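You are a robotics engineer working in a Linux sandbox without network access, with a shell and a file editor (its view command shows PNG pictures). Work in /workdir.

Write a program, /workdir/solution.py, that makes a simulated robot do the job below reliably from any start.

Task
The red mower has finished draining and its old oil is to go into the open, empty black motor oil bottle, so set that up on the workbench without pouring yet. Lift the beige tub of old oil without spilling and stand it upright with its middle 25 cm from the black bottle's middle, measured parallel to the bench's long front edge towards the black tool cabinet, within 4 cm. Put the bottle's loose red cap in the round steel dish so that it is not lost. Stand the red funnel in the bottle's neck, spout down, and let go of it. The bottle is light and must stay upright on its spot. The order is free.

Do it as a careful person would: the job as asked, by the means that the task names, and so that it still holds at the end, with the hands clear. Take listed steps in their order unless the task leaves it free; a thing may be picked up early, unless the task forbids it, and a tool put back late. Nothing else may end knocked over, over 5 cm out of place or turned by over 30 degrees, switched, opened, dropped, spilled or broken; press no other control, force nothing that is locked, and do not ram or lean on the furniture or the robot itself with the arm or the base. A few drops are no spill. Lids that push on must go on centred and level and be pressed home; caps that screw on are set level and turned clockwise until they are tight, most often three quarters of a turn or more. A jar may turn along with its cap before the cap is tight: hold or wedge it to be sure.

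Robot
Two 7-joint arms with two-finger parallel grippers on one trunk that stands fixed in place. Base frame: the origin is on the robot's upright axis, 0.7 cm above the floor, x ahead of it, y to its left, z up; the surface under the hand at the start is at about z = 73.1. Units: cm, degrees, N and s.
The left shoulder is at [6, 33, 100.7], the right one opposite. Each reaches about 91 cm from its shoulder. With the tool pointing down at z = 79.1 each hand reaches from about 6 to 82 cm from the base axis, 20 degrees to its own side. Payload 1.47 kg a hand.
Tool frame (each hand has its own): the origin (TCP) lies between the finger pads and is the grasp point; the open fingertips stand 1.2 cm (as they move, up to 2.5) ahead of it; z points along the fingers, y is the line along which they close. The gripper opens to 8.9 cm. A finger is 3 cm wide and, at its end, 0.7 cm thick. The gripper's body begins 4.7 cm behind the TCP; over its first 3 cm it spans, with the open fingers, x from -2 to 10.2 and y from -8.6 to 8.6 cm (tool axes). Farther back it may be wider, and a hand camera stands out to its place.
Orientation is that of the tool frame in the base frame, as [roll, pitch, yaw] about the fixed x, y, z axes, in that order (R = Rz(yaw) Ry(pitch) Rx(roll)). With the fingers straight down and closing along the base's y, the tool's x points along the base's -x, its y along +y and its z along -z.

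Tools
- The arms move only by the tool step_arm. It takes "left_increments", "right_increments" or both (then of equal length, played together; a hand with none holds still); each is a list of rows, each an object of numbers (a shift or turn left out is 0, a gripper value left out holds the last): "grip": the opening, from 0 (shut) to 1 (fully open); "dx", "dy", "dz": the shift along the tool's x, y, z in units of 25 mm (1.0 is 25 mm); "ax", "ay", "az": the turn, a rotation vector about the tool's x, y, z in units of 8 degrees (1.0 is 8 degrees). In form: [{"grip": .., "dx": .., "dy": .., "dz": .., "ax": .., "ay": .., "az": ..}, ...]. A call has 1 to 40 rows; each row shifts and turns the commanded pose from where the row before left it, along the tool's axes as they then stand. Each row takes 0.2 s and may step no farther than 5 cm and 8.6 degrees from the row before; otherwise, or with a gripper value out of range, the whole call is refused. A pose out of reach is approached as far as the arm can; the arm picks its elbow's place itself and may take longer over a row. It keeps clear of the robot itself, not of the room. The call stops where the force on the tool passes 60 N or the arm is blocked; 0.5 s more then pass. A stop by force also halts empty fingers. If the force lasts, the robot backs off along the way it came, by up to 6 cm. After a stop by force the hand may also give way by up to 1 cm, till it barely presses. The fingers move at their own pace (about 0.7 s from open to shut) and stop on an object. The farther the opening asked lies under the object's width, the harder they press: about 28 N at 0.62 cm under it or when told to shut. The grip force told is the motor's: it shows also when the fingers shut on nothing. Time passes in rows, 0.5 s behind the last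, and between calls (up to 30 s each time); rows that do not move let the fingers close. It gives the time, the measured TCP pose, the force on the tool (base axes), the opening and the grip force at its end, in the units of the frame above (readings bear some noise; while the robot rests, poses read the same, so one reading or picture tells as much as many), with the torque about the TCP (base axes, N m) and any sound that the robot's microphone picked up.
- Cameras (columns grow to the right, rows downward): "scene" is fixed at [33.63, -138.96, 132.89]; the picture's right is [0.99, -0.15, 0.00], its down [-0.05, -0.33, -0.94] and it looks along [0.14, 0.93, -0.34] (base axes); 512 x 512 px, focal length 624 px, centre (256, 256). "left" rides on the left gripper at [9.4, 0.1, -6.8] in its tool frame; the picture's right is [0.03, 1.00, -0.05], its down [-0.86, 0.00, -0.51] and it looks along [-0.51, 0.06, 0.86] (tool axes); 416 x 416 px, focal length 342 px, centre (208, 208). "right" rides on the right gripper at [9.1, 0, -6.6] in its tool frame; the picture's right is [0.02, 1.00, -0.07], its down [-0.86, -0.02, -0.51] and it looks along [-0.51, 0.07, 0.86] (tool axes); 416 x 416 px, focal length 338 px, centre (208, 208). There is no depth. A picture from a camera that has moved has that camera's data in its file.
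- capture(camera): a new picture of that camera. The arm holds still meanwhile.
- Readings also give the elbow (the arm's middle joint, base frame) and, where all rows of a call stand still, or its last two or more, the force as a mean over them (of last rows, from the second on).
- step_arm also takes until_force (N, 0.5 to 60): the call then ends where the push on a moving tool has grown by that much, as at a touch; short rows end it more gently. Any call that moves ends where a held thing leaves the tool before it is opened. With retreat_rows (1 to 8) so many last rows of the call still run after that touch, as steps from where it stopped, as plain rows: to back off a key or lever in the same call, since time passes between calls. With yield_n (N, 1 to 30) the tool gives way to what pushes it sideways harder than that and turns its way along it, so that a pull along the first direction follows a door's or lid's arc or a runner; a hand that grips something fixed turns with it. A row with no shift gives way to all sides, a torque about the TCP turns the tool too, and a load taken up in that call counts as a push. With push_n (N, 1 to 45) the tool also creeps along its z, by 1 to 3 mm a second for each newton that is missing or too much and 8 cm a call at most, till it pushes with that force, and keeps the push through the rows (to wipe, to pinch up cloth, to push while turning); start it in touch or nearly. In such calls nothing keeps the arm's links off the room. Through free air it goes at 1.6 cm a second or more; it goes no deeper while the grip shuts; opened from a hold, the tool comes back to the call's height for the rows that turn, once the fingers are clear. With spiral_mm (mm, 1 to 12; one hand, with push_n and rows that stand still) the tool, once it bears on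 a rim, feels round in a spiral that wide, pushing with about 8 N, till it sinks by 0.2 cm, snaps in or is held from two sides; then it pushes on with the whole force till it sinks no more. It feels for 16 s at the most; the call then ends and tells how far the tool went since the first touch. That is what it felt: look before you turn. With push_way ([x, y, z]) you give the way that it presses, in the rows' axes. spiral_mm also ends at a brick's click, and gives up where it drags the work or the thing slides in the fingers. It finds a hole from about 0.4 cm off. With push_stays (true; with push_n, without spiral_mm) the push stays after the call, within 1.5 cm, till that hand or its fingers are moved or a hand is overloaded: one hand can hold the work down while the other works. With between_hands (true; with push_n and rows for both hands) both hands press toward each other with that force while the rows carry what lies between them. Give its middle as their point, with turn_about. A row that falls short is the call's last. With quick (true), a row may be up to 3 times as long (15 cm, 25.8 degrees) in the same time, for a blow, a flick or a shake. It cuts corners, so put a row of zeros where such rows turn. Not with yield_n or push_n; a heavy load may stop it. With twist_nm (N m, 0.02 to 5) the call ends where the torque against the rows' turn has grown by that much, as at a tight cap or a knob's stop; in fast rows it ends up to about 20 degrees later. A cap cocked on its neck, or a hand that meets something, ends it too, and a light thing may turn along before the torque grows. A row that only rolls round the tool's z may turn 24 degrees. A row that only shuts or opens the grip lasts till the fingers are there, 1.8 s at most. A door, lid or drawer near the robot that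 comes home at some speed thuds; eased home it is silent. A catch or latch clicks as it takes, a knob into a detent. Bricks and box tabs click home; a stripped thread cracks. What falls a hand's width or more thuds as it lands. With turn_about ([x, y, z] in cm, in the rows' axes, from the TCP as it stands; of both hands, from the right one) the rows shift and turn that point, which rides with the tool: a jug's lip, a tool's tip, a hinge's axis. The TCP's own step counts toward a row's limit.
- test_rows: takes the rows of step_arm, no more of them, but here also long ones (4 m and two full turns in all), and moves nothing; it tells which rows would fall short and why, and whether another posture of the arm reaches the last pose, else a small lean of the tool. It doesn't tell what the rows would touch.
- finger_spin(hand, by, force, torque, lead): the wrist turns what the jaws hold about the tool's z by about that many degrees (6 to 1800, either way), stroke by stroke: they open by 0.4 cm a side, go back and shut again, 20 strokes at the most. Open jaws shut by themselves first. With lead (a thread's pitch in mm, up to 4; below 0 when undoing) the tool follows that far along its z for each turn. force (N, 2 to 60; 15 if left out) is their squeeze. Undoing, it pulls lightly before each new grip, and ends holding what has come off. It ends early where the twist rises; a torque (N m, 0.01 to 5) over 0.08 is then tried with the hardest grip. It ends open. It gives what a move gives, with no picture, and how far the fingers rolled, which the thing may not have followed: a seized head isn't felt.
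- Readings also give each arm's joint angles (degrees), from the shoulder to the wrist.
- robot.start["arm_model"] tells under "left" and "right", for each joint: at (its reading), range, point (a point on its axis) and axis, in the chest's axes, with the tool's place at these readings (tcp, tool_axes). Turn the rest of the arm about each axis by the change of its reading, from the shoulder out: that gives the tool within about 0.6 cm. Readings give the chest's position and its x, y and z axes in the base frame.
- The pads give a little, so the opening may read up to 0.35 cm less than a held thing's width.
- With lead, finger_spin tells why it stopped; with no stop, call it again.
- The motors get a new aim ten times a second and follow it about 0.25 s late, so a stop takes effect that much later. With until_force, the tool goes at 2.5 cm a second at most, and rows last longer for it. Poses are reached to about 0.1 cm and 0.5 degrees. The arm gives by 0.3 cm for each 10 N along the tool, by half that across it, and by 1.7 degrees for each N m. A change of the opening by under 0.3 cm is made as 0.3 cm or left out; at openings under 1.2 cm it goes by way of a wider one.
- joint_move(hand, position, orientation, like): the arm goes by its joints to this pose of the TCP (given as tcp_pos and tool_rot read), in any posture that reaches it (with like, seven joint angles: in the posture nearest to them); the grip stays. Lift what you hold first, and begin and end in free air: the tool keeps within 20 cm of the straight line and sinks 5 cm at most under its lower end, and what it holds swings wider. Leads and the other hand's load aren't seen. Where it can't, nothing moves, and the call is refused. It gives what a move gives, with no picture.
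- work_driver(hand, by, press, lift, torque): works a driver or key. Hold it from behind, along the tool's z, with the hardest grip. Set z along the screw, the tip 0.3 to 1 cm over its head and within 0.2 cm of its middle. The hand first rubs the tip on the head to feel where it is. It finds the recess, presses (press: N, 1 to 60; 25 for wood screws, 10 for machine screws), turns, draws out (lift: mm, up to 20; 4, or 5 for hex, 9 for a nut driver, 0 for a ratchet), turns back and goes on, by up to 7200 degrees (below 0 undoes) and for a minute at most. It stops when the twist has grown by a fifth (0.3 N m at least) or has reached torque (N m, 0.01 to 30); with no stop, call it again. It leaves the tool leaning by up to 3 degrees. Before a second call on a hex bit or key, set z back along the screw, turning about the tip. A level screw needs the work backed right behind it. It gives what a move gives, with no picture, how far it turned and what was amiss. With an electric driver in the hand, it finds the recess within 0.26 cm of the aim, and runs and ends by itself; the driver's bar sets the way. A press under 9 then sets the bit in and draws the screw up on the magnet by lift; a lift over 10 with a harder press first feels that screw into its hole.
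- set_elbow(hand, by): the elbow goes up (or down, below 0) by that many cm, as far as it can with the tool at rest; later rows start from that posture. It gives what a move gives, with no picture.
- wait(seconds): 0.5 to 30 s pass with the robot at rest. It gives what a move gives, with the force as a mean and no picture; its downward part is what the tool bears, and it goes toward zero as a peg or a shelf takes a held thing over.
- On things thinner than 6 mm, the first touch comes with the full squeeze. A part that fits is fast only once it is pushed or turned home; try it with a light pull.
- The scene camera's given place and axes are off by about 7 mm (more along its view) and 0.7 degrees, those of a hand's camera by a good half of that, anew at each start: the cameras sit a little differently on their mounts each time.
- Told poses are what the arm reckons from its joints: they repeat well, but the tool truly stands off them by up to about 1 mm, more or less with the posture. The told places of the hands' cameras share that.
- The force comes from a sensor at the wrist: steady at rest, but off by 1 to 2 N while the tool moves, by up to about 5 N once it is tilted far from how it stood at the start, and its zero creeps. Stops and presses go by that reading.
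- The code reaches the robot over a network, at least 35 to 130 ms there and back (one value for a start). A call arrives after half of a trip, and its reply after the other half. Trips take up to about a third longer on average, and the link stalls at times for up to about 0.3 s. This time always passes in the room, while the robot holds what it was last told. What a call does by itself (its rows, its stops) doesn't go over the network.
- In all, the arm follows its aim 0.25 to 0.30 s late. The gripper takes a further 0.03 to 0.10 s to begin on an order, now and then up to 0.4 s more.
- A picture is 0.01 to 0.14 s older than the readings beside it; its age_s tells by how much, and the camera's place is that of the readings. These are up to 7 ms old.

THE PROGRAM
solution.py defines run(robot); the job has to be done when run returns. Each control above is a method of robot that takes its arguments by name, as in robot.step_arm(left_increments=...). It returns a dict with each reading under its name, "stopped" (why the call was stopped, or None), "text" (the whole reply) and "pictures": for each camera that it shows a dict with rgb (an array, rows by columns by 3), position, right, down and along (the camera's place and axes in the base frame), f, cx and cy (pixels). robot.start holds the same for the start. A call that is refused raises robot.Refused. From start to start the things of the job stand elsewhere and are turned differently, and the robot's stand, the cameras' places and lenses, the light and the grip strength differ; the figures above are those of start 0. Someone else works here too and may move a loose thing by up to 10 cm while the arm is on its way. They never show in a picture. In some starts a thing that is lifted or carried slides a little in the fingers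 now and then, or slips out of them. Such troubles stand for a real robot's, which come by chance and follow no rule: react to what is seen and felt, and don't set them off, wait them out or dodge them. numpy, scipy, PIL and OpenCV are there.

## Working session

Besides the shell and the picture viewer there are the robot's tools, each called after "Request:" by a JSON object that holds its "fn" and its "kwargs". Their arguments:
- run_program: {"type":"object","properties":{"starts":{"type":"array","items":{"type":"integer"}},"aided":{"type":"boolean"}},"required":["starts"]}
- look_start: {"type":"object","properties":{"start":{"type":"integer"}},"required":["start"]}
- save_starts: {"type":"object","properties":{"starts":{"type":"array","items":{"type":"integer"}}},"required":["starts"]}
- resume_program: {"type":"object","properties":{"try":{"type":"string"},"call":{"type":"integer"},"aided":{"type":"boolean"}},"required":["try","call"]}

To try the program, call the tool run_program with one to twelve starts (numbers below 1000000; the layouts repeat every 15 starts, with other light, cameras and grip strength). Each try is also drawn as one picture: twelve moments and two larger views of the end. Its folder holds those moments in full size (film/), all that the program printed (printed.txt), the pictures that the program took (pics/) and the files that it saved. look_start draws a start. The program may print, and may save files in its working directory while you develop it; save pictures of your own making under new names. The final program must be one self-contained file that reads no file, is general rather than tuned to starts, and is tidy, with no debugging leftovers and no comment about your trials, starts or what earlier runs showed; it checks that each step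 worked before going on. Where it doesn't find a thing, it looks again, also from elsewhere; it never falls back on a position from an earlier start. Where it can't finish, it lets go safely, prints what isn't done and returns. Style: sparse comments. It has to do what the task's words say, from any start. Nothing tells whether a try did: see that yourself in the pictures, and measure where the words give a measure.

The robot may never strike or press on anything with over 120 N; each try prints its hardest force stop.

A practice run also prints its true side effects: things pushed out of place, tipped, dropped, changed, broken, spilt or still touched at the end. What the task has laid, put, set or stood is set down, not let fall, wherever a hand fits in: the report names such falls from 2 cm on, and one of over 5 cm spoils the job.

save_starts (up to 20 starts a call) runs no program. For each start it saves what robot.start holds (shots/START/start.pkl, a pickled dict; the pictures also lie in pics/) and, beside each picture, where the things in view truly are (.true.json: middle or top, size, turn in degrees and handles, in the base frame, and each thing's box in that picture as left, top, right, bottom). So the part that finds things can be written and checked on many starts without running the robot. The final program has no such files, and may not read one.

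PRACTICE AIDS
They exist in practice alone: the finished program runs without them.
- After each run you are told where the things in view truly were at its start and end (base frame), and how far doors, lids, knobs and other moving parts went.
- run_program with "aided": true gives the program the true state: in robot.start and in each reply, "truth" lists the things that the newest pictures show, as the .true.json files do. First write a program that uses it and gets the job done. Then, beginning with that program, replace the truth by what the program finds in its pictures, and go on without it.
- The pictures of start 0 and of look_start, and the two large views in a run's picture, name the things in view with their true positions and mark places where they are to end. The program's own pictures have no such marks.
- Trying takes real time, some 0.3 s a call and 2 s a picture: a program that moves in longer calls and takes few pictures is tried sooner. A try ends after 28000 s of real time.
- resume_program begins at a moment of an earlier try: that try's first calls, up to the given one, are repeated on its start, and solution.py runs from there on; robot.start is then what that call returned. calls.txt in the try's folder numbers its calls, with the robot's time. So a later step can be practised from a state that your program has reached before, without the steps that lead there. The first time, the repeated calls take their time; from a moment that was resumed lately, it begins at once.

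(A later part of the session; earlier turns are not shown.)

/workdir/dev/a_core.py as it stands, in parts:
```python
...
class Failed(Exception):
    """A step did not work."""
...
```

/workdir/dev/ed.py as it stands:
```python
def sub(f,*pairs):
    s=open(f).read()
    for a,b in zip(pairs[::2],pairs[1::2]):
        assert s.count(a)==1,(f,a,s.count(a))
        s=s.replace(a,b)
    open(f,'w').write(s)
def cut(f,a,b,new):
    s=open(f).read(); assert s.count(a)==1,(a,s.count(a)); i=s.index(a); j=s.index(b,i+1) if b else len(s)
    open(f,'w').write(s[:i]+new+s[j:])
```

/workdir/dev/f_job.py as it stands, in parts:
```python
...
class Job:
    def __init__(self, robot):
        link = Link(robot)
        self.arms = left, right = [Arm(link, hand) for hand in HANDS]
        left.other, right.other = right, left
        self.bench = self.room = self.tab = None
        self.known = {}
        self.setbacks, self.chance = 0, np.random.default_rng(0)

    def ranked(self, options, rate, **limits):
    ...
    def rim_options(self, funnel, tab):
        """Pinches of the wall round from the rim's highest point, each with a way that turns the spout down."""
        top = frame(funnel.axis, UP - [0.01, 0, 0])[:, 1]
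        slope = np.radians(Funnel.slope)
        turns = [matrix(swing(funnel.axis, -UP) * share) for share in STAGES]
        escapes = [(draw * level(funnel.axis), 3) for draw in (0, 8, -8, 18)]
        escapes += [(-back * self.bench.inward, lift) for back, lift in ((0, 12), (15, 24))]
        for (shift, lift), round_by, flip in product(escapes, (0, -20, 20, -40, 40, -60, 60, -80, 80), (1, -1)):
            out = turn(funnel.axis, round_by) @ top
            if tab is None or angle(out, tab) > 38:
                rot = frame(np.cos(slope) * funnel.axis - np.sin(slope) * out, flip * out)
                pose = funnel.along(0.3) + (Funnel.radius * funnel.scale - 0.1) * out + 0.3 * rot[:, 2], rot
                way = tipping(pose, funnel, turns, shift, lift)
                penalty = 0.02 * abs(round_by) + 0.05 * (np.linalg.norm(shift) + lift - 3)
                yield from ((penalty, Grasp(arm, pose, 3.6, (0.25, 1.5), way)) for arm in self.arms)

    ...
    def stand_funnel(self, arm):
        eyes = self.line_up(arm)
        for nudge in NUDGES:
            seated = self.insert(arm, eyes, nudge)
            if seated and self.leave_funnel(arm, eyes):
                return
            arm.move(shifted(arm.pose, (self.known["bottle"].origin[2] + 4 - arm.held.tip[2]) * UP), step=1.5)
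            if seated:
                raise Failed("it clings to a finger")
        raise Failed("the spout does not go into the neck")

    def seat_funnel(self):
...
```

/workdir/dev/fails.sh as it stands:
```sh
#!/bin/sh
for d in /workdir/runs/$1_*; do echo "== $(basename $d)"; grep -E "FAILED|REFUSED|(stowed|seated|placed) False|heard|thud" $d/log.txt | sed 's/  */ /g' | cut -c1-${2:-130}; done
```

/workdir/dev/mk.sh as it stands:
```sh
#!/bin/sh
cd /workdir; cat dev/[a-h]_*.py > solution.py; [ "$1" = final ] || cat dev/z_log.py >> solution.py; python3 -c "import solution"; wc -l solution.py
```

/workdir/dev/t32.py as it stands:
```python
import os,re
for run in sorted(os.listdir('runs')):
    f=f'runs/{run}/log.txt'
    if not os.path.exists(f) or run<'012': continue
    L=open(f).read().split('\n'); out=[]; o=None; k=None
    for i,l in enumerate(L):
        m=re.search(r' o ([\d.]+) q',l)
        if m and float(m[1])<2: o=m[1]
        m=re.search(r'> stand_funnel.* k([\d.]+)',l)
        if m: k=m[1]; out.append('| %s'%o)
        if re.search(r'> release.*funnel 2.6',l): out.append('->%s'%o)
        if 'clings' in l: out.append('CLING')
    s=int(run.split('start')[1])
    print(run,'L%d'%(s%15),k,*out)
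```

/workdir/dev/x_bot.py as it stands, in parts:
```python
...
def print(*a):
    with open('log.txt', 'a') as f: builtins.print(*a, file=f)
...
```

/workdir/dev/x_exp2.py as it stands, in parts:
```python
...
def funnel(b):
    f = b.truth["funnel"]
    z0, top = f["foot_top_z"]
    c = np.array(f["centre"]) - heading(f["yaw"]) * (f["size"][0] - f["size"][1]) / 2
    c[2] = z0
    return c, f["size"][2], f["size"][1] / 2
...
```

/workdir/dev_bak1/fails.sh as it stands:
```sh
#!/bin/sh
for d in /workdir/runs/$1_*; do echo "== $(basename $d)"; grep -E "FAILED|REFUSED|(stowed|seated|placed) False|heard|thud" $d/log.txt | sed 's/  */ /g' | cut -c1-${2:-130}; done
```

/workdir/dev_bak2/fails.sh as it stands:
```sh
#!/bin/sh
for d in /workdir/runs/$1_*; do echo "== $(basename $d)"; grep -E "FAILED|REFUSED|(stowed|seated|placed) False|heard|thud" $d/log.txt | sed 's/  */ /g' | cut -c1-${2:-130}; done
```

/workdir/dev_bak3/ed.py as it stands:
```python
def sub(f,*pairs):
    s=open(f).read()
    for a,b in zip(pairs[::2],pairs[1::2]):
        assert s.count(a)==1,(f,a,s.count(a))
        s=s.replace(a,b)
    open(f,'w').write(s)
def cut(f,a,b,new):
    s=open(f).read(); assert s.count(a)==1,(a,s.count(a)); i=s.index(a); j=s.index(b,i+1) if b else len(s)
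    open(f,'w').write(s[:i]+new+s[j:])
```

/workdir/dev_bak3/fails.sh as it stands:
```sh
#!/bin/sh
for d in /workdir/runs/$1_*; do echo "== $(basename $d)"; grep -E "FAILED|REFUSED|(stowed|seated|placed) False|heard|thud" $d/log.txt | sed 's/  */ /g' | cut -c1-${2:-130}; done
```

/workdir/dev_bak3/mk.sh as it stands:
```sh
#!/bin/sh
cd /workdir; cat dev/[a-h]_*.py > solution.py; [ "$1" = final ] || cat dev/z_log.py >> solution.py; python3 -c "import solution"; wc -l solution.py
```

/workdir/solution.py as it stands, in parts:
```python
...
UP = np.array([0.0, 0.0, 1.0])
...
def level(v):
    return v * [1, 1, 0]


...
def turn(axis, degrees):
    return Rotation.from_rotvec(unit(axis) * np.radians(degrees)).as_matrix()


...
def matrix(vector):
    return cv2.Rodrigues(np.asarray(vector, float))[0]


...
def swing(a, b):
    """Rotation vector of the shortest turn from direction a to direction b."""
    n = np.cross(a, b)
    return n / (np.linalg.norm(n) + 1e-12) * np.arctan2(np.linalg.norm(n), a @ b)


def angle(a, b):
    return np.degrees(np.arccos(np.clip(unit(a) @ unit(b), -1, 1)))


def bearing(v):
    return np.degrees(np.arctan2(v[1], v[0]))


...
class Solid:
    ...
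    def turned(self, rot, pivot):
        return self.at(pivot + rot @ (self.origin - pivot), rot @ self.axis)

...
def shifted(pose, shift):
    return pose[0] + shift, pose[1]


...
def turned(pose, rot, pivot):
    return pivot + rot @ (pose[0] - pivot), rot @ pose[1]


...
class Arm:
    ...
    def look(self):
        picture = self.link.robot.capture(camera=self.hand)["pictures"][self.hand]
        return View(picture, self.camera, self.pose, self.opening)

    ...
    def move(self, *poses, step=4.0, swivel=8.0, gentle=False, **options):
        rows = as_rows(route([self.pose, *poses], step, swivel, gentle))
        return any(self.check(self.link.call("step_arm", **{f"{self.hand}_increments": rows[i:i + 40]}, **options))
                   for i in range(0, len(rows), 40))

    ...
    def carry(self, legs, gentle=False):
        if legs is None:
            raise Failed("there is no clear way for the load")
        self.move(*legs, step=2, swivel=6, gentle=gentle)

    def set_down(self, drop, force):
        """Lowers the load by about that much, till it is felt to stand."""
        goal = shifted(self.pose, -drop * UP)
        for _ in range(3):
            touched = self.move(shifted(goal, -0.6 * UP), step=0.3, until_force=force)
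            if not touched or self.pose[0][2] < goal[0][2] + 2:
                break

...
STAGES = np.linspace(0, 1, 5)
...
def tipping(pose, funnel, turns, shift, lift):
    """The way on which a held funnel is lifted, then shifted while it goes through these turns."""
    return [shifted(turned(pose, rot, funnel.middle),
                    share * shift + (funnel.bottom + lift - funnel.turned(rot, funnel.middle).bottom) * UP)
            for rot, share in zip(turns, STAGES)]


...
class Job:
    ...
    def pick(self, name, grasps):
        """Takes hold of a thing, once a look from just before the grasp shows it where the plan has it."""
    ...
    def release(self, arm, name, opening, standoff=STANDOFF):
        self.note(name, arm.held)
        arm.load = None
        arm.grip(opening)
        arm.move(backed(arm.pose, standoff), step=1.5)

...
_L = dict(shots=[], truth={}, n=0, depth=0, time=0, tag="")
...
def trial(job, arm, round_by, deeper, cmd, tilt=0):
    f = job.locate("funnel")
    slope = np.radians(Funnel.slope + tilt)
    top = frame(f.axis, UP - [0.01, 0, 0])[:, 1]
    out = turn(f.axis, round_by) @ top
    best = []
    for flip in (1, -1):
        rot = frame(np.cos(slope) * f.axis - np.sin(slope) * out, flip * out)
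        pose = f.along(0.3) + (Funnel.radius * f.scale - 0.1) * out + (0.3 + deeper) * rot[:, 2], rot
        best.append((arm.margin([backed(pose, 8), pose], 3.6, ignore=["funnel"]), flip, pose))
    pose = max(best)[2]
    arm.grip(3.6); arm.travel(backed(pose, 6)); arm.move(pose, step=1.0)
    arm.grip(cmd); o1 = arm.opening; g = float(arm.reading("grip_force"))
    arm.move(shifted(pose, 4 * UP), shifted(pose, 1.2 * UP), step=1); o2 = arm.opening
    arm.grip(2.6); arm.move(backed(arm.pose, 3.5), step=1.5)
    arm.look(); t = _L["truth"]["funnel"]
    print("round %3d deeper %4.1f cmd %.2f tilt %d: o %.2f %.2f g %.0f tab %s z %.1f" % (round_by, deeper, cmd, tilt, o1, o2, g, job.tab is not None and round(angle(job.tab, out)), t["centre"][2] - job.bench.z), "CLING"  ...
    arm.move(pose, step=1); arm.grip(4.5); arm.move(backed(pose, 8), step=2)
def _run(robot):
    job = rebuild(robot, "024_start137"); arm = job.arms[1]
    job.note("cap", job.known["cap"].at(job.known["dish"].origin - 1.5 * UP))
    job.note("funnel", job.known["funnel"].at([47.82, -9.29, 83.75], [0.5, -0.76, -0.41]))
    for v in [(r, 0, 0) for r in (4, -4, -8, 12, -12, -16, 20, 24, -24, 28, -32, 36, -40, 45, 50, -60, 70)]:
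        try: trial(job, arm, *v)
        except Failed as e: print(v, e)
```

Request:
{"fn": "resume_program", "kwargs": {"try": "024_start137", "call": 119, "aided": true}}

```text
start 137: the program ran to its end; ended at 598 s after 275 calls; force stops 0; side effects: none; picture: runs/026_start137/film.png
truly, at the start (base frame, cm): funnel middle [28.9, -18.9, 84.4], turned 90.0 degrees; motor oil bottle middle [65.8, 1.9, 89.5], turned -92.0 degrees; jack stand middle [91.4, 16.9, 90.6], turned -112.0 degrees; lid middle [31.4, 10.0, 79.1], turned -90.0 degrees; steel parts dish middle [39.6, 33.4, 80.2], turned -166.0 degrees; plastic tub middle [73.2, -16.2, 82.7], turned -104.0 degrees; workbench top top [57.7, -29.8, 78.0], turned -92.0 degrees
truly, at the end (base frame, cm): funnel middle [63.4, -29.0, 80.5], turned -92.0 degrees; motor oil bottle middle [65.9, 1.7, 89.5], turned -92.0 degrees; jack stand middle [91.4, 16.9, 90.6], turned -112.0 degrees; lid middle [39.9, 33.3, 80.6], turned -90.0 degrees; steel parts dish middle [39.6, 33.4, 80.2], turned -166.0 degrees; plastic tub middle [73.2, -16.2, 82.7], turned -104.0 degrees; workbench top top [57.7, -29.8, 78.0], turned -92.0 degrees; spark plug socket middle [61.2, -50.6, 82.6], turned -126.0 degrees; socket middle [66.1, -52.3, 79.4], turned -53.0 degrees; ratchet middle [50.7, -54.0, 79.7], turned -108.0 degrees; extension bar middle [65.6, -68.9, 79.0], turned -107.0 degrees; paint can middle [62.2, 35.1, 86.4], turned -68.0 degrees
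truly, parts that move: red mower rear right wheel turns from 0 (shut) to 360 (open) degrees: -0 at the start, -0 to -0 on the way, -0 at the end; jack stand post slides from 0 (shut) to 136 (open) mm: 26.7 at the start, 26.7 to 26.7 on the way, 26.7 at the end; jack stand release lever turns from 0 (shut) to 48 (open) degrees: -0 at the start, -0 to -0 on the way, -0 at the end; red mower front right wheel turns from 0 (shut) to 360 (open) degrees: -0 at the start, -0 to -0 on the way, -0 at the end
round   4 deeper  0.0 cmd 0.00 tilt 0: o 0.88 0.88 g 28 tab 130 z 2.5 
round  -4 deeper  0.0 cmd 0.00 tilt 0: o 0.83 0.83 g 28 tab False z 2.5 
round  -8 deeper  0.0 cmd 0.00 tilt 0: o 0.83 0.77 g 28 tab False z 2.4 
round  12 deeper  0.0 cmd 0.00 tilt 0: o 1.00 1.00 g 28 tab False z 2.5 
round -12 deeper  0.0 cmd 0.00 tilt 0: o 1.00 1.00 g 28 tab False z 2.5 
round -16 deeper  0.0 cmd 0.00 tilt 0: o 1.00 1.00 g 28 tab 140 z 2.5 
round  20 deeper  0.0 cmd 0.00 tilt 0: o 0.95 0.95 g 28 tab False z 2.5 
round  24 deeper  0.0 cmd 0.00 tilt 0: o 0.83 0.80 g 28 tab 106 z 2.5 
round -24 deeper  0.0 cmd 0.00 tilt 0: o 0.95 0.95 g 28 tab False z 2.5 
round  28 deeper  0.0 cmd 0.00 tilt 0: o 0.71 0.71 g 27 tab False z 2.5 
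round -32 deeper  0.0 cmd 0.00 tilt 0: o 0.71 0.71 g 28 tab False z 2.5 
round  36 deeper  0.0 cmd 0.00 tilt 0: o 0.92 0.92 g 28 tab 99 z 2.4 
round -40 deeper  0.0 cmd 0.00 tilt 0: o 0.95 0.80 g 28 tab 175 z 2.5 
round  45 deeper  0.0 cmd 0.00 tilt 0: o 1.00 1.00 g 27 tab 90 z 2.5 
round  50 deeper  0.0 cmd 0.00 tilt 0: o 0.95 0.95 g 28 tab 85 z 2.5 
round -60 deeper  0.0 cmd 0.00 tilt 0: o 0.77 0.77 g 28 tab False z 2.5 
round  70 deeper  0.0 cmd 0.00 tilt 0: o 0.92 0.92 g 28 tab 65 z 2.4
```

```bash
cd /workdir && python3 - <<'E'
s=open('solution.py').read()
i=s.rindex('    for v in [(r, 0, 0)'); j=s.index('\n',i)
s=s[:i]+'    for v in [(0, 0, 0), (0, 0, 0.45), (0, -1.0, 0), (0, 0.6, 0), (15, 0, 0)] * 8:'+s[j:]
s=s.replace('''    arm.move(shifted(pose, 4 * UP), shifted(pose, 1.2 * UP), step=1); o2 = arm.opening
''','''    turns = [matrix(swing(f.axis, -UP) * share) for share in STAGES]
    way = tipping(pose, f, turns, 0 * UP, 3)
    arm.move(*way, step=2, swivel=6)
    arm.move(shifted(way[-1], 8 * UP), shifted(way[-1], -2 * UP), step=2)
    arm.look(); t1 = _L["truth"]["funnel"]["tilt"]
    arm.move(shifted(way[-1], -4 * UP), step=0.25, until_force=2.5)
    arm.move(way[-1]); arm.look(); t2 = _L["truth"]["funnel"]["tilt"]
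    pose = shifted(turned(pose, turn(UP, -57 - bearing(f.axis)), f.origin), level(np.array([47.8, -11, 0]) - f.origin))
    arm.move(*way[-2::-1], shifted(pose, 3 * UP), shifted(pose, 1.2 * UP), step=2, swivel=6); o2 = arm.opening
    tilt = "%d/%d" % (t1, t2)
''').replace('tilt %d: o','tilt %s: o').replace('''print("round %3d deeper %4.1f cmd %.2f tilt''','''print("r%d d%.1f c%.2f t''').replace('g %.0f tab %s z','g%.0f z').replace('job.tab is not None and round(angle(job.tab, out)), t["centre"]','t["centre"]')
open('solution.py','w').write(s)
E
```

```text
(no output)
```

Request:
{"fn": "resume_program", "kwargs": {"try": "024_start137", "call": 119, "aided": true}}

```text
start 137: the program ran to its end; ended at 687 s after 296 calls; force stops 0; side effects: funnel was dropped, not set down; picture: runs/027_start137/film.png
truly, at the start (base frame, cm): funnel middle [28.9, -18.9, 84.4], turned 90.0 degrees; motor oil bottle middle [65.8, 1.9, 89.5], turned -92.0 degrees; jack stand middle [91.4, 16.9, 90.6], turned -112.0 degrees; lid middle [31.4, 10.0, 79.1], turned -90.0 degrees; steel parts dish middle [39.6, 33.4, 80.2], turned -166.0 degrees; plastic tub middle [73.2, -16.2, 82.7], turned -104.0 degrees; workbench top top [57.7, -29.8, 78.0], turned -92.0 degrees
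truly, at the end (base frame, cm): funnel middle [47.1, 4.7, 80.6], turned -62.0 degrees; motor oil bottle middle [65.9, 1.7, 89.5], turned -92.0 degrees; jack stand middle [91.4, 16.9, 90.6], turned -112.0 degrees; lid middle [39.9, 33.3, 80.6], turned -90.0 degrees; steel parts dish middle [39.6, 33.4, 80.2], turned -166.0 degrees; plastic tub middle [73.2, -16.2, 82.7], turned -104.0 degrees; workbench top top [57.7, -29.8, 78.0], turned -92.0 degrees; paint can middle [62.2, 35.1, 86.4], turned -68.0 degrees
truly, parts that move: red mower rear right wheel turns from 0 (shut) to 360 (open) degrees: -0 at the start, -0 to -0 on the way, -0 at the end; jack stand post slides from 0 (shut) to 136 (open) mm: 26.7 at the start, 26.7 to 26.7 on the way, 26.7 at the end; jack stand release lever turns from 0 (shut) to 48 (open) degrees: -0 at the start, -0 to -0 on the way, -0 at the end; red mower front right wheel turns from 0 (shut) to 360 (open) degrees: -0 at the start, -0 to -0 on the way, -0 at the end
r0 d0.0 c0.00 t 177/176: o 0.68 0.65 g28 z 2.4 
r0 d0.0 c0.45 t 178/175: o 0.71 0.68 g8 z 5.8 CLING
r0 d-1.0 c0.00 t 173/172: o 0.68 0.59 g28 z 6.1 CLING
r0 d0.6 c0.00 t 178/178: o 0.68 0.65 g29 z 6.2 CLING
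(15, 0, 0) the right arm fell short (stopped in row 10 (right hand): the held thing left the tool; the commanded pose is now the measured one)
r0 d0.0 c0.00 t 177/177: o 0.71 0.65 g28 z 6.5 CLING
(0, 0, 0.45) the right arm has no clear way
(0, -1.0, 0) the right arm has no clear way
(0, 0.6, 0) the right arm has no clear way
(15, 0, 0) the right arm has no clear way
(0, 0, 0) the right arm has no clear way
(0, 0, 0.45) the right arm has no clear way
(0, -1.0, 0) the right arm has no clear way
(0, 0.6, 0) the right arm has no clear way
(15, 0, 0) the right arm has no clear way
(0, 0, 0) the right arm has no clear way
(0, 0, 0.45) the right arm has no clear way
(0, -1.0, 0) the right arm has no clear way
(0, 0.6, 0) the right arm has no clear way
(15, 0, 0) the right arm has no clear way
(0, 0, 0) the right arm has no clear way
(0, 0, 0.45) the right arm has no clear way
(0, -1.0, 0) the right arm has no clear way
(0, 0.6, 0) the right arm has no clear way
(15, 0, 0) the right arm has no clear way
(0, 0, 0) the right arm has no clear way
(0, 0, 0.45) the right arm has no clear way
(0, -1.0, 0) the right arm has no clear way
(0, 0.6, 0) the right arm has no clear way
(15, 0, 0) the right arm has no clear way
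(0, 0, 0) the right arm has no clear way
(0, 0, 0.45) the right arm has no clear way
(0, -1.0, 0) the right arm has no clear way
(0, 0.6, 0) the right arm has no clear way
(15, 0, 0) the right arm has no clear way
(0, 0, 0) the right arm has no clear way
(0, 0, 0.45) the right arm has no clear way
(0, -1.0, 0) the right arm has no clear way
(0, 0.6, 0) the right arm has no clear way
(15, 0, 0) the right arm has no clear way
```

```bash
cd /workdir && grep -n "held thing" runs/027_start137/log.txt | cut -c1-50; grep -B14 -A3 "held thing" runs/027_start137/log.txt | sed 's/  */ /g' | cut -c1-170
```

```text
117: 99 357.0  ~ step_ r 10 [50.91, -18.65, 91.33]
 87 335.6 ~ step_ r {'grip': 0.5056179775280899} [49.48, -13.64, 88.12] F [0.2, 0.3, 0.5] o 4.49 q [20, 9, 17, 124, -40, 56, 29] 
 88 337.2 ~ step_ r 5 [47.23, -10.29, 95.11] F [-0.1, 0.7, 0.1] o 4.49 q [23, 4, 20, 118, -34, 67, 26] 
 88 337.2 > locate funnel
 89 339.3 ~ step_ r 6 [51.27, -13.04, 114.4] F [-0.1, 0.6, -0.4] o 4.49 q [15, -9, 11, 103, -6, 70, 28] 
 90 340.5 ~ step_ r {'grip': 1.0} [51.3, -13.06, 114.28] F [-0.5, 0.7, 0.3] o 8.87 q [15, -9, 11, 103, -6, 70, 28] 
 91 340.5 ~ look r #20
 92 343.0 ~ step_ r 9 [57.76, -28.58, 108.79] F [-0.9, 0.5, -0.5] o 8.87 q [1, 14, -2, 79, 11, 93, 60] 
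 93 343.0 ~ look r #21
 93 343.0 < note Funnel([ 47.42 -10.89 83.78] [ 0.52 -0.75 -0.41] k1.06 s0.92) 0.0s ('TRUE', [49.9, -15.7, 80.5], 113)
 94 344.5 ~ step_ r {'grip': 0.4044943820224719} [57.77, -28.55, 108.76] F [-0.4, 0.7, -0.2] o 3.6 q [1, 14, -2, 79, 10, 93, 60] 
 95 347.5 ~ step_ r 12 [45.2, -11.99, 93.63] F [0.3, 0.4, 0.2] o 3.6 q [22, -6, 19, 134, -38, 52, 40] 
 96 349.5 ~ step_ r 7 [47.82, -14.04, 88.53] F [-0.3, 0.5, -0.3] o 3.6 q [19, 1, 16, 135, -47, 45, 45] 
 97 350.7 ~ step_ r {'grip': 0.0} [47.74, -14.07, 88.61] F [-0.1, 0.3, 2.0] o 1.0 q [19, 0, 16, 136, -47, 44, 46] 
 98 354.2 ~ step_ r 14 [50.97, -18.59, 93.11] F [-1.0, 0.4, -1.0] o 1.0 q [7, 10, -5, 114, 37, 72, -34] 
 99 357.0 ~ step_ r 10 [50.91, -18.65, 91.33] F [-0.8, 0.5, -0.4] o 0.0 q [7, 11, -4, 116, 38, 70, -36] STOP stopped in row 10 (right hand): the held thing left the tool;
 99 357.0 > locate funnel
100 360.0 ~ step_ r 7 [50.4, -11.08, 114.11] F [-0.7, 0.2, 0.0] o 0.0 q [16, -8, 5, 102, 12, 72, -41] 
101 361.4 ~ step_ r {'grip': 1.0} [50.41, -11.08, 114.13] F [-0.5, 0.2, -0.3] o 8.87 q [16, -8, 5, 102, 12, 72, -41] 
```

```bash
cd /workdir && python3 - <<'E'
s=open('solution.py').read()
i=s.rindex('    for v in [(0, 0, 0)')
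s=s[:i]+'''    fails = 0
    for v in [(20, 0, 0), (-10, 0, 0), (15, 0, 0), (-20, 0.6, 0), (-15, 0.6, 0)] * 4:
        try: trial(job, arm, *v)
        except Failed as e:
            print(v, str(e)[:90]); fails += 1
            if fails > 4: return
            with suppress(Failed):
                g = job.pick("funnel", job.spout_grasps); g.arm.carry(g.then); g.arm.set_down(3.0, 3); job.release(g.arm, "funnel", 4.5)
'''
open('solution.py','w').write(s)
E
```

```text
(no output)
```

Request:
{"fn": "resume_program", "kwargs": {"try": "024_start137", "call": 119, "aided": true}}

```text
start 137: the program ran to its end; ended at 927 s after 460 calls; force stops 0; side effects: none; picture: runs/028_start137/film.png
truly, at the start (base frame, cm): funnel middle [28.9, -18.9, 84.4], turned 90.0 degrees; motor oil bottle middle [65.8, 1.9, 89.5], turned -92.0 degrees; jack stand middle [91.4, 16.9, 90.6], turned -112.0 degrees; lid middle [31.4, 10.0, 79.1], turned -90.0 degrees; steel parts dish middle [39.6, 33.4, 80.2], turned -166.0 degrees; plastic tub middle [73.2, -16.2, 82.7], turned -104.0 degrees; workbench top top [57.7, -29.8, 78.0], turned -92.0 degrees
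truly, at the end (base frame, cm): funnel middle [51.6, -15.6, 80.5], turned 54.0 degrees; motor oil bottle middle [65.9, 1.7, 89.5], turned -92.0 degrees; jack stand middle [91.4, 16.9, 90.6], turned -112.0 degrees; lid middle [39.9, 33.3, 80.6], turned -90.0 degrees; steel parts dish middle [39.6, 33.4, 80.2], turned -166.0 degrees; plastic tub middle [73.2, -16.2, 82.7], turned -104.0 degrees; workbench top top [57.7, -29.8, 78.0], turned -92.0 degrees; paint can middle [62.2, 35.1, 86.4], turned -68.0 degrees
truly, parts that move: red mower rear right wheel turns from 0 (shut) to 360 (open) degrees: -0 at the start, -0 to -0 on the way, -0 at the end; jack stand post slides from 0 (shut) to 136 (open) mm: 26.7 at the start, 26.7 to 26.7 on the way, 26.7 at the end; jack stand release lever turns from 0 (shut) to 48 (open) degrees: -0 at the start, -0 to -0 on the way, -0 at the end; red mower front right wheel turns from 0 (shut) to 360 (open) degrees: -0 at the start, -0 to -0 on the way, -0 at the end
r20 d0.0 c0.00 t 178/177: o 0.95 0.92 g28 z 2.4 
r-10 d0.0 c0.00 t 178/176: o 0.92 0.92 g28 z 2.4 
(15, 0, 0) the right arm fell short (stopped in row 9 (right hand): the held thing left the tool; the
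(-20, 0.6, 0) the right arm fell short (stopped in row 13 (right hand): the held thing left the tool; th
r-15 d0.6 c0.00 t 179/178: o 1.00 0.95 g28 z 2.4 
r20 d0.0 c0.00 t 174/174: o 0.95 0.92 g28 z 2.4 
r-10 d0.0 c0.00 t 174/174: o 0.95 0.92 g28 z 2.4 
r15 d0.0 c0.00 t 179/178: o 1.00 1.00 g27 z 2.4 
(-20, 0.6, 0) the right arm fell short (stopped in row 4 (right hand): the held thing left the tool; the
r-15 d0.6 c0.00 t 179/176: o 1.00 0.92 g28 z 2.5 
r20 d0.0 c0.00 t 179/177: o 0.95 0.95 g28 z 2.5 
r-10 d0.0 c0.00 t 179/177: o 0.92 0.92 g28 z 2.5 
r15 d0.0 c0.00 t 179/179: o 1.00 1.00 g28 z 2.5 
r-20 d0.6 c0.00 t 178/175: o 0.95 0.95 g28 z 2.4 
r-15 d0.6 c0.00 t 178/178: o 0.95 0.95 g27 z 2.4 
r20 d0.0 c0.00 t 179/178: o 0.95 0.95 g28 z 2.5 
r-10 d0.0 c0.00 t 179/178: o 0.92 0.92 g28 z 2.4 
r15 d0.0 c0.00 t 174/158: o 1.00 1.00 g28 z 2.4 
r-20 d0.6 c0.00 t 178/177: o 0.95 0.95 g28 z 2.4 
r-15 d0.6 c0.00 t 179/179: o 1.00 0.95 g29 z 2.4
```

```bash
cd /workdir/dev && cat > /tmp/e.py <<'E'
from ed import *
sub('f_job.py',
'''        self.setbacks, self.chance = 0, np.random.default_rng(0)
''','''        self.setbacks = self.clings = 0
        self.chance = np.random.default_rng(0)
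''',
'''            out = turn(funnel.axis, round_by) @ top
''','''            out = turn(funnel.axis, round_by + 12 * self.clings) @ top
''',
'''        """Pinches of the wall round from the rim's highest point, each with a way that turns the spout down."""
''','''        """Pinches of the wall near the rim's top, elsewhere after a cling, each with a way to turn the spout down."""
''',
'''            if seated:
                raise Failed("it clings to a finger")
''','''            if seated:
                self.clings += 1
                raise Failed("it clings to a finger")
''')
E
PYTHONPATH=. python3 /tmp/e.py && cd .. && sh dev/mk.sh && awk 'length>120' dev/[a-h]_*.py
```

```text
1799 solution.py
```

Request:
{"fn": "run_program", "kwargs": {"starts": [137,107,152,167,182,153,156,145,146,149], "aided": true}}

```text
start 137: the program ran to its end; ended at 309 s after 179 calls; force stops 0; side effects: none; picture: runs/029_start137/film.png
truly, at the start (base frame, cm): funnel middle [28.9, -18.9, 84.4], turned 90.0 degrees; motor oil bottle middle [65.8, 1.9, 89.5], turned -92.0 degrees; jack stand middle [91.4, 16.9, 90.6], turned -112.0 degrees; lid middle [31.4, 10.0, 79.1], turned -90.0 degrees; steel parts dish middle [39.6, 33.4, 80.2], turned -166.0 degrees; plastic tub middle [73.2, -16.2, 82.7], turned -104.0 degrees; workbench top top [57.7, -29.8, 78.0], turned -92.0 degrees
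truly, at the end (base frame, cm): funnel middle [66.8, 2.2, 101.4], turned 22.0 degrees; motor oil bottle middle [65.9, 1.8, 89.5], turned -94.0 degrees; jack stand middle [91.4, 16.9, 90.6], turned -112.0 degrees; lid middle [40.7, 32.2, 80.6], turned -92.0 degrees; steel parts dish middle [39.6, 33.4, 80.2], turned -166.0 degrees; plastic tub middle [64.8, -23.3, 82.7], turned -123.0 degrees; workbench top top [57.7, -29.8, 78.0], turned -92.0 degrees; paint can middle [62.2, 35.1, 86.4], turned -68.0 degrees
truly, parts that move: red mower rear right wheel turns from 0 (shut) to 360 (open) degrees: -0 at the start, -0 to -0 on the way, -0 at the end; jack stand post slides from 0 (shut) to 136 (open) mm: 26.7 at the start, 26.7 to 26.7 on the way, 26.7 at the end; red mower front right wheel turns from 0 (shut) to 360 (open) degrees: -0 at the start, -0 to -0 on the way, -0 at the end; jack stand release lever turns from 0 (shut) to 48 (open) degrees: -0 at the start, -0 to -0 on the way, -0 at the end; red mower crankshaft hub turns from 0 (shut) to 360 (open) degrees: -0 at the start, -0 to -0 on the way, -0 at the end

start 107: the program ran to its end; ended at 256 s after 146 calls; force stops 0; side effects: none; picture: runs/029_start107/film.png
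truly, at the start (base frame, cm): funnel middle [28.9, -18.9, 84.4], turned 90.0 degrees; motor oil bottle middle [65.8, 1.9, 89.5], turned -92.0 degrees; jack stand middle [91.4, 16.9, 90.6], turned -112.0 degrees; lid middle [31.4, 10.0, 79.1], turned -90.0 degrees; steel parts dish middle [39.6, 33.4, 80.2], turned -166.0 degrees; plastic tub middle [73.2, -16.2, 82.7], turned -104.0 degrees; workbench top top [57.7, -29.8, 78.0], turned -92.0 degrees
truly, at the end (base frame, cm): funnel middle [66.7, 2.3, 101.3], turned 28.0 degrees; motor oil bottle middle [65.8, 1.9, 89.5], turned -92.0 degrees; jack stand middle [91.4, 16.9, 90.6], turned -112.0 degrees; lid middle [39.6, 33.2, 80.6], turned -90.0 degrees; steel parts dish middle [39.6, 33.4, 80.2], turned -166.0 degrees; plastic tub middle [64.9, -23.1, 82.7], turned -102.0 degrees; workbench top top [57.7, -29.8, 78.0], turned -92.0 degrees; paint can middle [62.1, 35.0, 86.4], turned -68.0 degrees
truly, parts that move: red mower rear right wheel turns from 0 (shut) to 360 (open) degrees: -0 at the start, -0 to -0 on the way, -0 at the end; jack stand post slides from 0 (shut) to 136 (open) mm: 26.7 at the start, 26.7 to 26.7 on the way, 26.7 at the end; red mower front right wheel turns from 0 (shut) to 360 (open) degrees: -0 at the start, -0 to -0 on the way, -0 at the end; jack stand release lever turns from 0 (shut) to 48 (open) degrees: -0 at the start, -0 to -0 on the way, -0 at the end; red mower crankshaft hub turns from 0 (shut) to 360 (open) degrees: -0 at the start, -0 to -0 on the way, -0 at the end

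start 152: the program ran to its end; ended at 355 s after 195 calls; force stops 0; side effects: none; picture: runs/029_start152/film.png
truly, at the start (base frame, cm): funnel middle [28.9, -18.9, 84.4], turned 90.0 degrees; motor oil bottle middle [65.8, 1.9, 89.5], turned -92.0 degrees; jack stand middle [91.4, 16.9, 90.6], turned -112.0 degrees; lid middle [31.4, 10.0, 79.1], turned -90.0 degrees; steel parts dish middle [39.6, 33.4, 80.2], turned -166.0 degrees; plastic tub middle [73.2, -16.2, 82.7], turned -104.0 degrees; workbench top top [57.7, -29.8, 78.0], turned -92.0 degrees
truly, at the end (base frame, cm): funnel middle [66.8, 1.8, 101.3], turned -2.0 degrees; motor oil bottle middle [65.8, 1.9, 89.5], turned -92.0 degrees; jack stand middle [91.4, 16.9, 90.6], turned -112.0 degrees; lid middle [39.8, 33.4, 80.6], turned -84.0 degrees; steel parts dish middle [39.6, 33.4, 80.2], turned -166.0 degrees; plastic tub middle [64.8, -23.1, 82.7], turned -104.0 degrees; workbench top top [57.7, -29.8, 78.0], turned -92.0 degrees; paint can middle [62.1, 35.1, 86.4], turned -68.0 degrees
truly, parts that move: red mower rear right wheel turns from 0 (shut) to 360 (open) degrees: -0 at the start, -0 to -0 on the way, -0 at the end; jack stand post slides from 0 (shut) to 136 (open) mm: 26.7 at the start, 26.7 to 26.7 on the way, 26.7 at the end; red mower front right wheel turns from 0 (shut) to 360 (open) degrees: -0 at the start, -0 to -0 on the way, -0 at the end; jack stand release lever turns from 0 (shut) to 48 (open) degrees: -0 at the start, -0 to -0 on the way, -0 at the end; red mower crankshaft hub turns from 0 (shut) to 360 (open) degrees: -0 at the start, -0 to -0 on the way, -0 at the end

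start 167: the program ran to its end; ended at 337 s after 191 calls; force stops 0; side effects: none; picture: runs/029_start167/film.png
truly, at the start (base frame, cm): funnel middle [28.9, -18.9, 84.4], turned 90.0 degrees; motor oil bottle middle [65.8, 1.9, 89.5], turned -92.0 degrees; jack stand middle [91.4, 16.9, 90.6], turned -112.0 degrees; lid middle [31.4, 10.0, 79.1], turned -90.0 degrees; steel parts dish middle [39.6, 33.4, 80.2], turned -166.0 degrees; plastic tub middle [73.2, -16.2, 82.7], turned -104.0 degrees; workbench top top [57.7, -29.8, 78.0], turned -92.0 degrees
truly, at the end (base frame, cm): funnel middle [65.5, 3.2, 101.4], turned 127.0 degrees; motor oil bottle middle [66.1, 2.3, 89.5], turned -89.0 degrees; jack stand middle [91.4, 16.9, 90.6], turned -112.0 degrees; lid middle [40.0, 33.3, 80.6], turned -90.0 degrees; steel parts dish middle [39.6, 33.4, 80.2], turned -166.0 degrees; plastic tub middle [64.8, -23.1, 82.7], turned -103.0 degrees; workbench top top [57.7, -29.8, 78.0], turned -92.0 degrees; paint can middle [62.1, 35.0, 86.4], turned -68.0 degrees
truly, parts that move: red mower rear right wheel turns from 0 (shut) to 360 (open) degrees: -0 at the start, -0 to -0 on the way, -0 at the end; jack stand post slides from 0 (shut) to 136 (open) mm: 26.7 at the start, 26.7 to 26.7 on the way, 26.7 at the end; red mower front right wheel turns from 0 (shut) to 360 (open) degrees: -0 at the start, -0 to -0 on the way, -0 at the end; jack stand release lever turns from 0 (shut) to 48 (open) degrees: -0 at the start, -0 to -0 on the way, -0 at the end; red mower oil drain boss slides from 0 (shut) to 0 (open) mm: 0 at the start, 0 to 0 on the way, 0 at the end; red mower crankshaft hub turns from 0 (shut) to 360 (open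) degrees: -0 at the start, -0 to -0 on the way, -0 at the end

start 182: the program ran to its end; ended at 264 s after 146 calls; force stops 0; side effects: none; picture: runs/029_start182/film.png
truly, at the start (base frame, cm): funnel middle [28.9, -18.9, 84.4], turned 90.0 degrees; motor oil bottle middle [65.8, 1.9, 89.5], turned -92.0 degrees; jack stand middle [91.4, 16.9, 90.6], turned -112.0 degrees; lid middle [31.4, 10.0, 79.1], turned -90.0 degrees; steel parts dish middle [39.6, 33.4, 80.2], turned -166.0 degrees; plastic tub middle [73.2, -16.2, 82.7], turned -104.0 degrees; workbench top top [57.7, -29.8, 78.0], turned -92.0 degrees
truly, at the end (base frame, cm): funnel middle [66.7, 2.3, 101.3], turned 28.0 degrees; motor oil bottle middle [65.8, 1.9, 89.5], turned -92.0 degrees; jack stand middle [91.4, 16.9, 90.6], turned -112.0 degrees; lid middle [39.9, 33.3, 80.6], turned -90.0 degrees; steel parts dish middle [39.6, 33.4, 80.2], turned -166.0 degrees; plastic tub middle [64.5, -23.2, 82.7], turned -103.0 degrees; workbench top top [57.7, -29.8, 78.0], turned -92.0 degrees; paint can middle [62.1, 35.0, 86.4], turned -68.0 degrees
truly, parts that move: red mower rear right wheel turns from 0 (shut) to 360 (open) degrees: -0 at the start, -0 to -0 on the way, -0 at the end; jack stand post slides from 0 (shut) to 136 (open) mm: 26.7 at the start, 26.7 to 26.7 on the way, 26.7 at the end; red mower front right wheel turns from 0 (shut) to 360 (open) degrees: -0 at the start, -0 to -0 on the way, -0 at the end; jack stand release lever turns from 0 (shut) to 48 (open) degrees: -0 at the start, -0 to -0 on the way, -0 at the end; red mower crankshaft hub turns from 0 (shut) to 360 (open) degrees: -0 at the start, -0 to -0 on the way,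 -0 at the end

start 153: the program ran to its end; ended at 258 s after 147 calls; force stops 0; side effects: none; picture: runs/029_start153/film.png
truly, at the start (base frame, cm): funnel middle [45.2, -22.8, 84.7], turned -176.0 degrees; motor oil bottle middle [71.2, -3.6, 89.7], turned -94.0 degrees; jack stand middle [90.6, 12.4, 90.8], turned -114.0 degrees; lid middle [30.6, 8.8, 79.5], turned -96.0 degrees; steel parts dish middle [37.3, 20.8, 80.5], turned 104.0 degrees; plastic tub middle [71.8, -19.9, 82.9], turned -106.0 degrees; workbench top top [56.0, -33.0, 78.3], turned -94.0 degrees; lid middle [56.3, -9.3, 93.9], turned -6.0 degrees; chain lube can middle [56.3, -9.3, 86.6], turned -6.0 degrees
truly, at the end (base frame, cm): funnel middle [71.8, -4.3, 101.4], turned -52.0 degrees; motor oil bottle middle [71.2, -3.6, 89.7], turned -94.0 degrees; jack stand middle [90.6, 12.4, 90.8], turned -114.0 degrees; lid middle [37.8, 20.7, 80.9], turned -96.0 degrees; steel parts dish middle [37.4, 20.7, 80.5], turned 104.0 degrees; plastic tub middle [69.5, -28.9, 82.9], turned -105.0 degrees; workbench top top [56.0, -33.0, 78.3], turned -94.0 degrees
truly, parts that move: red mower rear right wheel turns from 0 (shut) to 360 (open) degrees: -0 at the start, -0 to -0 on the way, -0 at the end; red mower front right wheel turns from 0 (shut) to 360 (open) degrees: -0 at the start, -0 to -0 on the way, -0 at the end; jack stand release lever turns from 0 (shut) to 48 (open) degrees: -0 at the start, -0 to -0 on the way, -0 at the end; jack stand post slides from 0 (shut) to 134 (open) mm: 26.5 at the start, 26.5 to 26.5 on the way, 26.5 at the end; red mower oil drain boss slides from 0 (shut) to 0 (open) mm: 0 at the start, 0 to 0 on the way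, 0 at the end; red mower crankshaft hub turns from 0 (shut) to 360 (open) degrees: -0 at the start, -0 to -0 on the way, -0 at the end

start 156: the program ran to its end; ended at 227 s after 142 calls; force stops 0; side effects: none; picture: runs/029_start156/film.png
truly, at the start (base frame, cm): funnel middle [48.8, -27.8, 84.1], turned 84.0 degrees; motor oil bottle middle [56.2, 8.7, 89.1], turned -84.0 degrees; jack stand middle [86.4, 27.9, 90.2], turned -104.0 degrees; lid middle [28.5, 13.9, 78.8], turned -87.0 degrees; steel parts dish middle [29.6, 34.3, 79.8], turned -47.0 degrees; plastic tub middle [72.3, -7.8, 82.1], turned -93.0 degrees; workbench top top [59.9, -23.0, 77.7], turned -84.0 degrees
truly, at the end (base frame, cm): funnel middle [57.3, 8.8, 100.9], turned 4.0 degrees; motor oil bottle middle [56.3, 8.8, 89.1], turned -86.0 degrees; jack stand middle [86.4, 27.9, 90.2], turned -104.0 degrees; lid middle [29.9, 34.3, 80.2], turned -87.0 degrees; steel parts dish middle [29.6, 34.3, 79.8], turned -47.0 degrees; plastic tub middle [58.8, -16.2, 82.1], turned -95.0 degrees; workbench top top [59.9, -23.0, 77.7], turned -84.0 degrees; kitchen roll middle [52.1, 39.8, 89.4], turned 5.0 degrees; red mower rear right wheel middle [85.2, 34.6, 121.4], turned to -0.0 degrees (shut 0.0, open 360.0)
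truly, parts that move: red mower rear right wheel turns from 0 (shut) to 360 (open) degrees: -0 at the start, -0 to -0 on the way, -0 at the end; jack stand post slides from 0 (shut) to 135 (open) mm: 26.6 at the start, 26.6 to 26.6 on the way, 26.6 at the end; jack stand release lever turns from 0 (shut) to 48 (open) degrees: -0 at the start, -0 to -0 on the way, -0 at the end; red mower front right wheel turns from 0 (shut) to 360 (open) degrees: -0 at the start, -0 to -0 on the way, -0 at the end

start 145: the program ran to its end; ended at 253 s after 145 calls; force stops 0; side effects: none; picture: runs/029_start145/film.png
truly, at the start (base frame, cm): funnel middle [61.1, -26.7, 81.9], turned -55.0 degrees; motor oil bottle middle [53.2, -1.3, 86.8], turned -84.0 degrees; jack stand middle [96.2, 18.7, 87.9], turned -104.0 degrees; lid middle [40.2, 4.7, 76.7], turned -84.0 degrees; steel parts dish middle [63.9, 26.6, 77.7], turned 129.0 degrees; plastic tub middle [83.9, -16.7, 80.2], turned -101.0 degrees; workbench top top [70.1, -30.9, 75.6], turned -84.0 degrees
truly, at the end (base frame, cm): funnel middle [52.9, -0.4, 98.3], turned 109.0 degrees; motor oil bottle middle [53.2, -1.3, 86.8], turned -84.0 degrees; jack stand middle [96.2, 18.7, 87.9], turned -104.0 degrees; lid middle [64.2, 26.5, 78.1], turned -86.0 degrees; steel parts dish middle [63.9, 26.6, 77.7], turned 129.0 degrees; plastic tub middle [55.7, -26.7, 80.2], turned -104.0 degrees; workbench top top [70.1, -30.9, 75.6], turned -84.0 degrees
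truly, parts that move: red mower rear right wheel turns from 0 (shut) to 360 (open) degrees: -0 at the start, -0 to -0 on the way, -0 at the end; jack stand release lever turns from 0 (shut) to 48 (open) degrees: -0 at the start, -0 to -0 on the way, -0 at the end; jack stand post slides from 0 (shut) to 132 (open) mm: 26 at the start, 26 to 26 on the way, 26 at the end; red mower trailing shield turns from 0 (shut) to 80 (open) degrees: -0 at the start, -0 to -0 on the way, -0 at the end; red mower front right wheel turns from 0 (shut) to 360 (open) degrees: -0 at the start, -0 to -0 on the way, -0 at the end

start 146: the program ran to its end; ended at 413 s after 240 calls; force stops 0; side effects: none; picture: runs/029_start146/film.png
truly, at the start (base frame, cm): funnel middle [37.4, -8.7, 81.5], turned 92.0 degrees; motor oil bottle middle [55.4, 1.8, 86.4], turned -89.0 degrees; jack stand middle [86.0, 20.2, 87.5], turned -109.0 degrees; lid middle [28.5, 10.1, 76.3], turned -90.0 degrees; steel parts dish middle [45.3, 35.2, 77.3], turned -171.0 degrees; plastic tub middle [71.4, -13.2, 79.8], turned -95.0 degrees; workbench top top [56.2, -27.3, 75.2], turned -89.0 degrees
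truly, at the end (base frame, cm): funnel middle [55.8, 2.6, 97.9], turned 63.0 degrees; motor oil bottle middle [55.4, 1.8, 86.4], turned -89.0 degrees; jack stand middle [86.0, 20.2, 87.5], turned -109.0 degrees; lid middle [45.9, 35.1, 77.7], turned -95.0 degrees; steel parts dish middle [45.3, 35.2, 77.3], turned -171.0 degrees; plastic tub middle [56.0, -23.3, 79.8], turned -96.0 degrees; paint can middle [42.1, -44.4, 83.1], turned 170.0 degrees; lid middle [65.4, 34.8, 90.5], turned -125.0 degrees
truly, parts that move: red mower rear right wheel turns from 0 (shut) to 360 (open) degrees: -0 at the start, -0 to -0 on the way, -0 at the end; jack stand post slides from 0 (shut) to 132 (open) mm: 26 at the start, 26 to 26 on the way, 26 at the end; jack stand release lever turns from 0 (shut) to 48 (open) degrees: -0 at the start, -0 to -0 on the way, -0 at the end; red mower front right wheel turns from 0 (shut) to 360 (open) degrees: -0 at the start, -0 to -0 on the way, -0 at the end; red mower trailing shield turns from 0 (shut) to 80 (open) degrees: -0 at the start, -0 to -0 on the way, -0 at the end; red mower crankshaft hub turns from 0 (shut) to 360 (open) degrees: 0 at the start, 0 to 0 on the way, 0 at the end; red mower oil drain boss slides from 0 (shut) to 0 (open) mm: 0 at the start, 0 to 0 on the way, 0 at the end

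start 149: the program ran to its end; ended at 247 s after 144 calls; force stops 0; side effects: none; picture: runs/029_start149/film.png
truly, at the start (base frame, cm): funnel middle [54.0, -34.1, 83.2], turned -152.0 degrees; motor oil bottle middle [57.9, 7.5, 88.1], turned -88.0 degrees; jack stand middle [98.5, 24.0, 89.2], turned -108.0 degrees; lid middle [41.9, 12.7, 78.0], turned -92.0 degrees; steel parts dish middle [49.8, 28.8, 79.0], turned 89.0 degrees; plastic tub middle [82.5, -9.1, 81.5], turned -103.0 degrees; workbench top top [69.3, -23.9, 76.9], turned -88.0 degrees
truly, at the end (base frame, cm): funnel middle [57.4, 8.4, 99.6], turned 121.0 degrees; motor oil bottle middle [57.9, 7.5, 88.1], turned -88.0 degrees; jack stand middle [98.5, 24.0, 89.2], turned -108.0 degrees; lid middle [49.8, 28.9, 79.4], turned -92.0 degrees; steel parts dish middle [49.8, 28.8, 79.0], turned 89.0 degrees; plastic tub middle [58.7, -16.8, 81.5], turned -97.0 degrees; workbench top top [69.3, -23.9, 76.9], turned -88.0 degrees; lid middle [70.5, 35.6, 92.2], turned -61.0 degrees
truly, parts that move: jack stand release lever turns from 0 (shut) to 48 (open) degrees: -0 at the start, -0 to -0 on the way, -0 at the end; jack stand post slides from 0 (shut) to 132 (open) mm: 26 at the start, 26 to 26 on the way, 26 at the end; red mower rear right wheel turns from 0 (shut) to 360 (open) degrees: -0 at the start, -0 to -0 on the way, -0 at the end; red mower front right wheel turns from 0 (shut) to 360 (open) degrees: -0 at the start, -0 to -0 on the way, -0 at the end; red mower crankshaft hub turns from 0 (shut) to 360 (open) degrees: 0 at the start, 0 to 0 on the way, 0 at the end
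```

```bash
cd /workdir && sh dev/fails.sh 029 150; python3 dev/t32.py | grep ^029; cat runs/029_start146/printed.txt | head -5; for s in 137 146; do echo == $s; grep -v '~' runs/029_start$s/log.txt | sed 's/  */ /g' | grep -E "FAILED|< pick|> release|placed|seated" | cut -c1-130; done
```

```text
== 029_start107
== 029_start137
 44 69.0 FAILED stow_cap it slipped out of the fingers
128 208.9 FAILED place_tub it slipped out of the fingers
135 221.4 < tub_placed False 0.5s 
== 029_start145
== 029_start146
 44 68.1 FAILED stow_cap it slipped out of the fingers
 51 76.9 < cap_stowed False 0.4s 
174 285.2 FAILED pick the tub does not stay where it is seen
179 294.9 < tub_placed False 0.5s 
== 029_start149
== 029_start152
154 271.1 FAILED pick the tub does not stay where it is seen
159 281.9 < tub_placed False 0.5s 
== 029_start153
== 029_start156
== 029_start167
106 175.1 FAILED stand_funnel it clings to a finger
112 192.6 < funnel_seated False 0.0s 
== 029_start182
029_start107 L2 1.06 | 0.67 ->0.67
029_start137 L2 1.06 | 0.68 ->0.65
029_start145 L10 1.03 | 0.63 ->0.63
029_start146 L11 1.02 | 0.63 ->0.63
029_start149 L14 1.04 | 0.76 ->0.65
029_start152 L2 1.06 | 0.88 ->0.75
029_start153 L3 1.05 | 0.67 ->0.67
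029_start156 L6 1.05 | 0.68 ->0.64
029_start167 L2 1.07 | 0.65 ->0.65 CLING | 1.0 ->0.97
029_start182 L2 1.05 | 0.68 ->0.68
== 137
 43 65.1 < pick Grasp(left [31.48 10.04 80.71] z[ 0. 0. -1.] then=False) 0.7s 
 44 69.0 FAILED stow_cap it slipped out of the fingers
 75 120.1 < pick Grasp(right [ 32.85 -16.47 88.89] z[-0.6 0.51 -0.62] then=True) 2.3s 
 77 128.3 > release right holds Funnel([ 52.47 -16.79 83.27] [-0.75 0.62 -0.24] k1.06 s0.00) tip [42.87 -8.79 80.13] funnel 4.50
 89 149.3 < pick Grasp(right [ 50.25 -14.6 88.65] z[-0.4 0.33 -0.86] then=True) 0.8s 
105 172.4 > release right holds Funnel([ 65.84 1.79 107.79] [ 0. 0. -1.] k1.06 s0.00) tip [65.87 1.8 94.91] funnel 2.60 2.50
110 175.9 > funnel_seated
118 188.1 < funnel_seated True 0.4s 
127 206.0 < pick Grasp(right [ 67.67 -20.96 86.22] z[ 0. 0. -1.] then=False) 0.6s 
128 208.9 FAILED place_tub it slipped out of the fingers
130 212.2 > tub_placed
135 221.4 < tub_placed False 0.5s 
153 258.1 < pick Grasp(right [ 64.82 -23.55 86.22] z[ 0. 0. -1.] then=False) 1.9s 
155 264.7 > release right holds Tub([ 64.84 -23.31 87.77] [-0.01 -0.01 1. ] k1.08 s0.00) tub 3.60
157 267.8 > tub_placed
162 274.8 < tub_placed True 0.4s 
167 283.3 > funnel_seated
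173 294.7 < funnel_seated True 0.3s 
173 294.7 > tub_placed
178 304.3 < tub_placed True 0.4s 
== 146
 43 64.8 < pick Grasp(left [28.5 10.1 78.14] z[ 0. 0. -1.] then=False) 0.7s 
 44 68.1 FAILED stow_cap it slipped out of the fingers
 64 95.8 < pick Grasp(left [40.91 23.77 78.14] z[ 0. 0. -1.] then=False) 0.7s 
 67 102.6 > release left holds Cap([45.87 35.11 77.77] [-0. -0. 1.] k1.01 s0.00) cap 5.37 12
 88 134.8 < pick Grasp(right [38.05 -9.88 85.97] z[-0.74 0.27 -0.62] then=True) 0.6s 
 90 142.8 > release right holds Funnel([ 49.81 -18.96 81.19] [-0.91 0.33 -0.24] k1.02 s0.00) tip [ 38.45 -14.83 78.23] funnel 4.50
103 161.7 < pick Grasp(right [ 47.71 -15.89 85.68] z[-0.5 0.1 -0.86] then=True) 1.3s 
119 182.6 > release right holds Funnel([ 55.36 1.74 104.33] [ 0.01 0. -1. ] k1.02 s0.00) tip [55.45 1.74 91.89] funnel 2.60 2.50
124 186.0 > funnel_seated
131 197.1 < funnel_seated True 0.3s 
174 285.2 FAILED pick the tub does not stay where it is seen
174 285.2 > tub_placed
179 294.9 < tub_placed False 0.5s 
214 364.3 < pick Grasp(right [ 64.66 -15.69 83.37] z[ 0. 0. -1.] then=False) 2.8s 
216 372.8 > release right holds Tub([ 55.94 -23.29 84.99] [-0.02 -0. 1. ] k1.05 s0.00) tub 3.60
218 375.7 > tub_placed
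223 381.9 < tub_placed True 0.4s 
228 390.2 > funnel_seated
234 402.1 < funnel_seated True 0.3s 
234 402.1 > tub_placed
239 410.1 < tub_placed True 0.4s 
```

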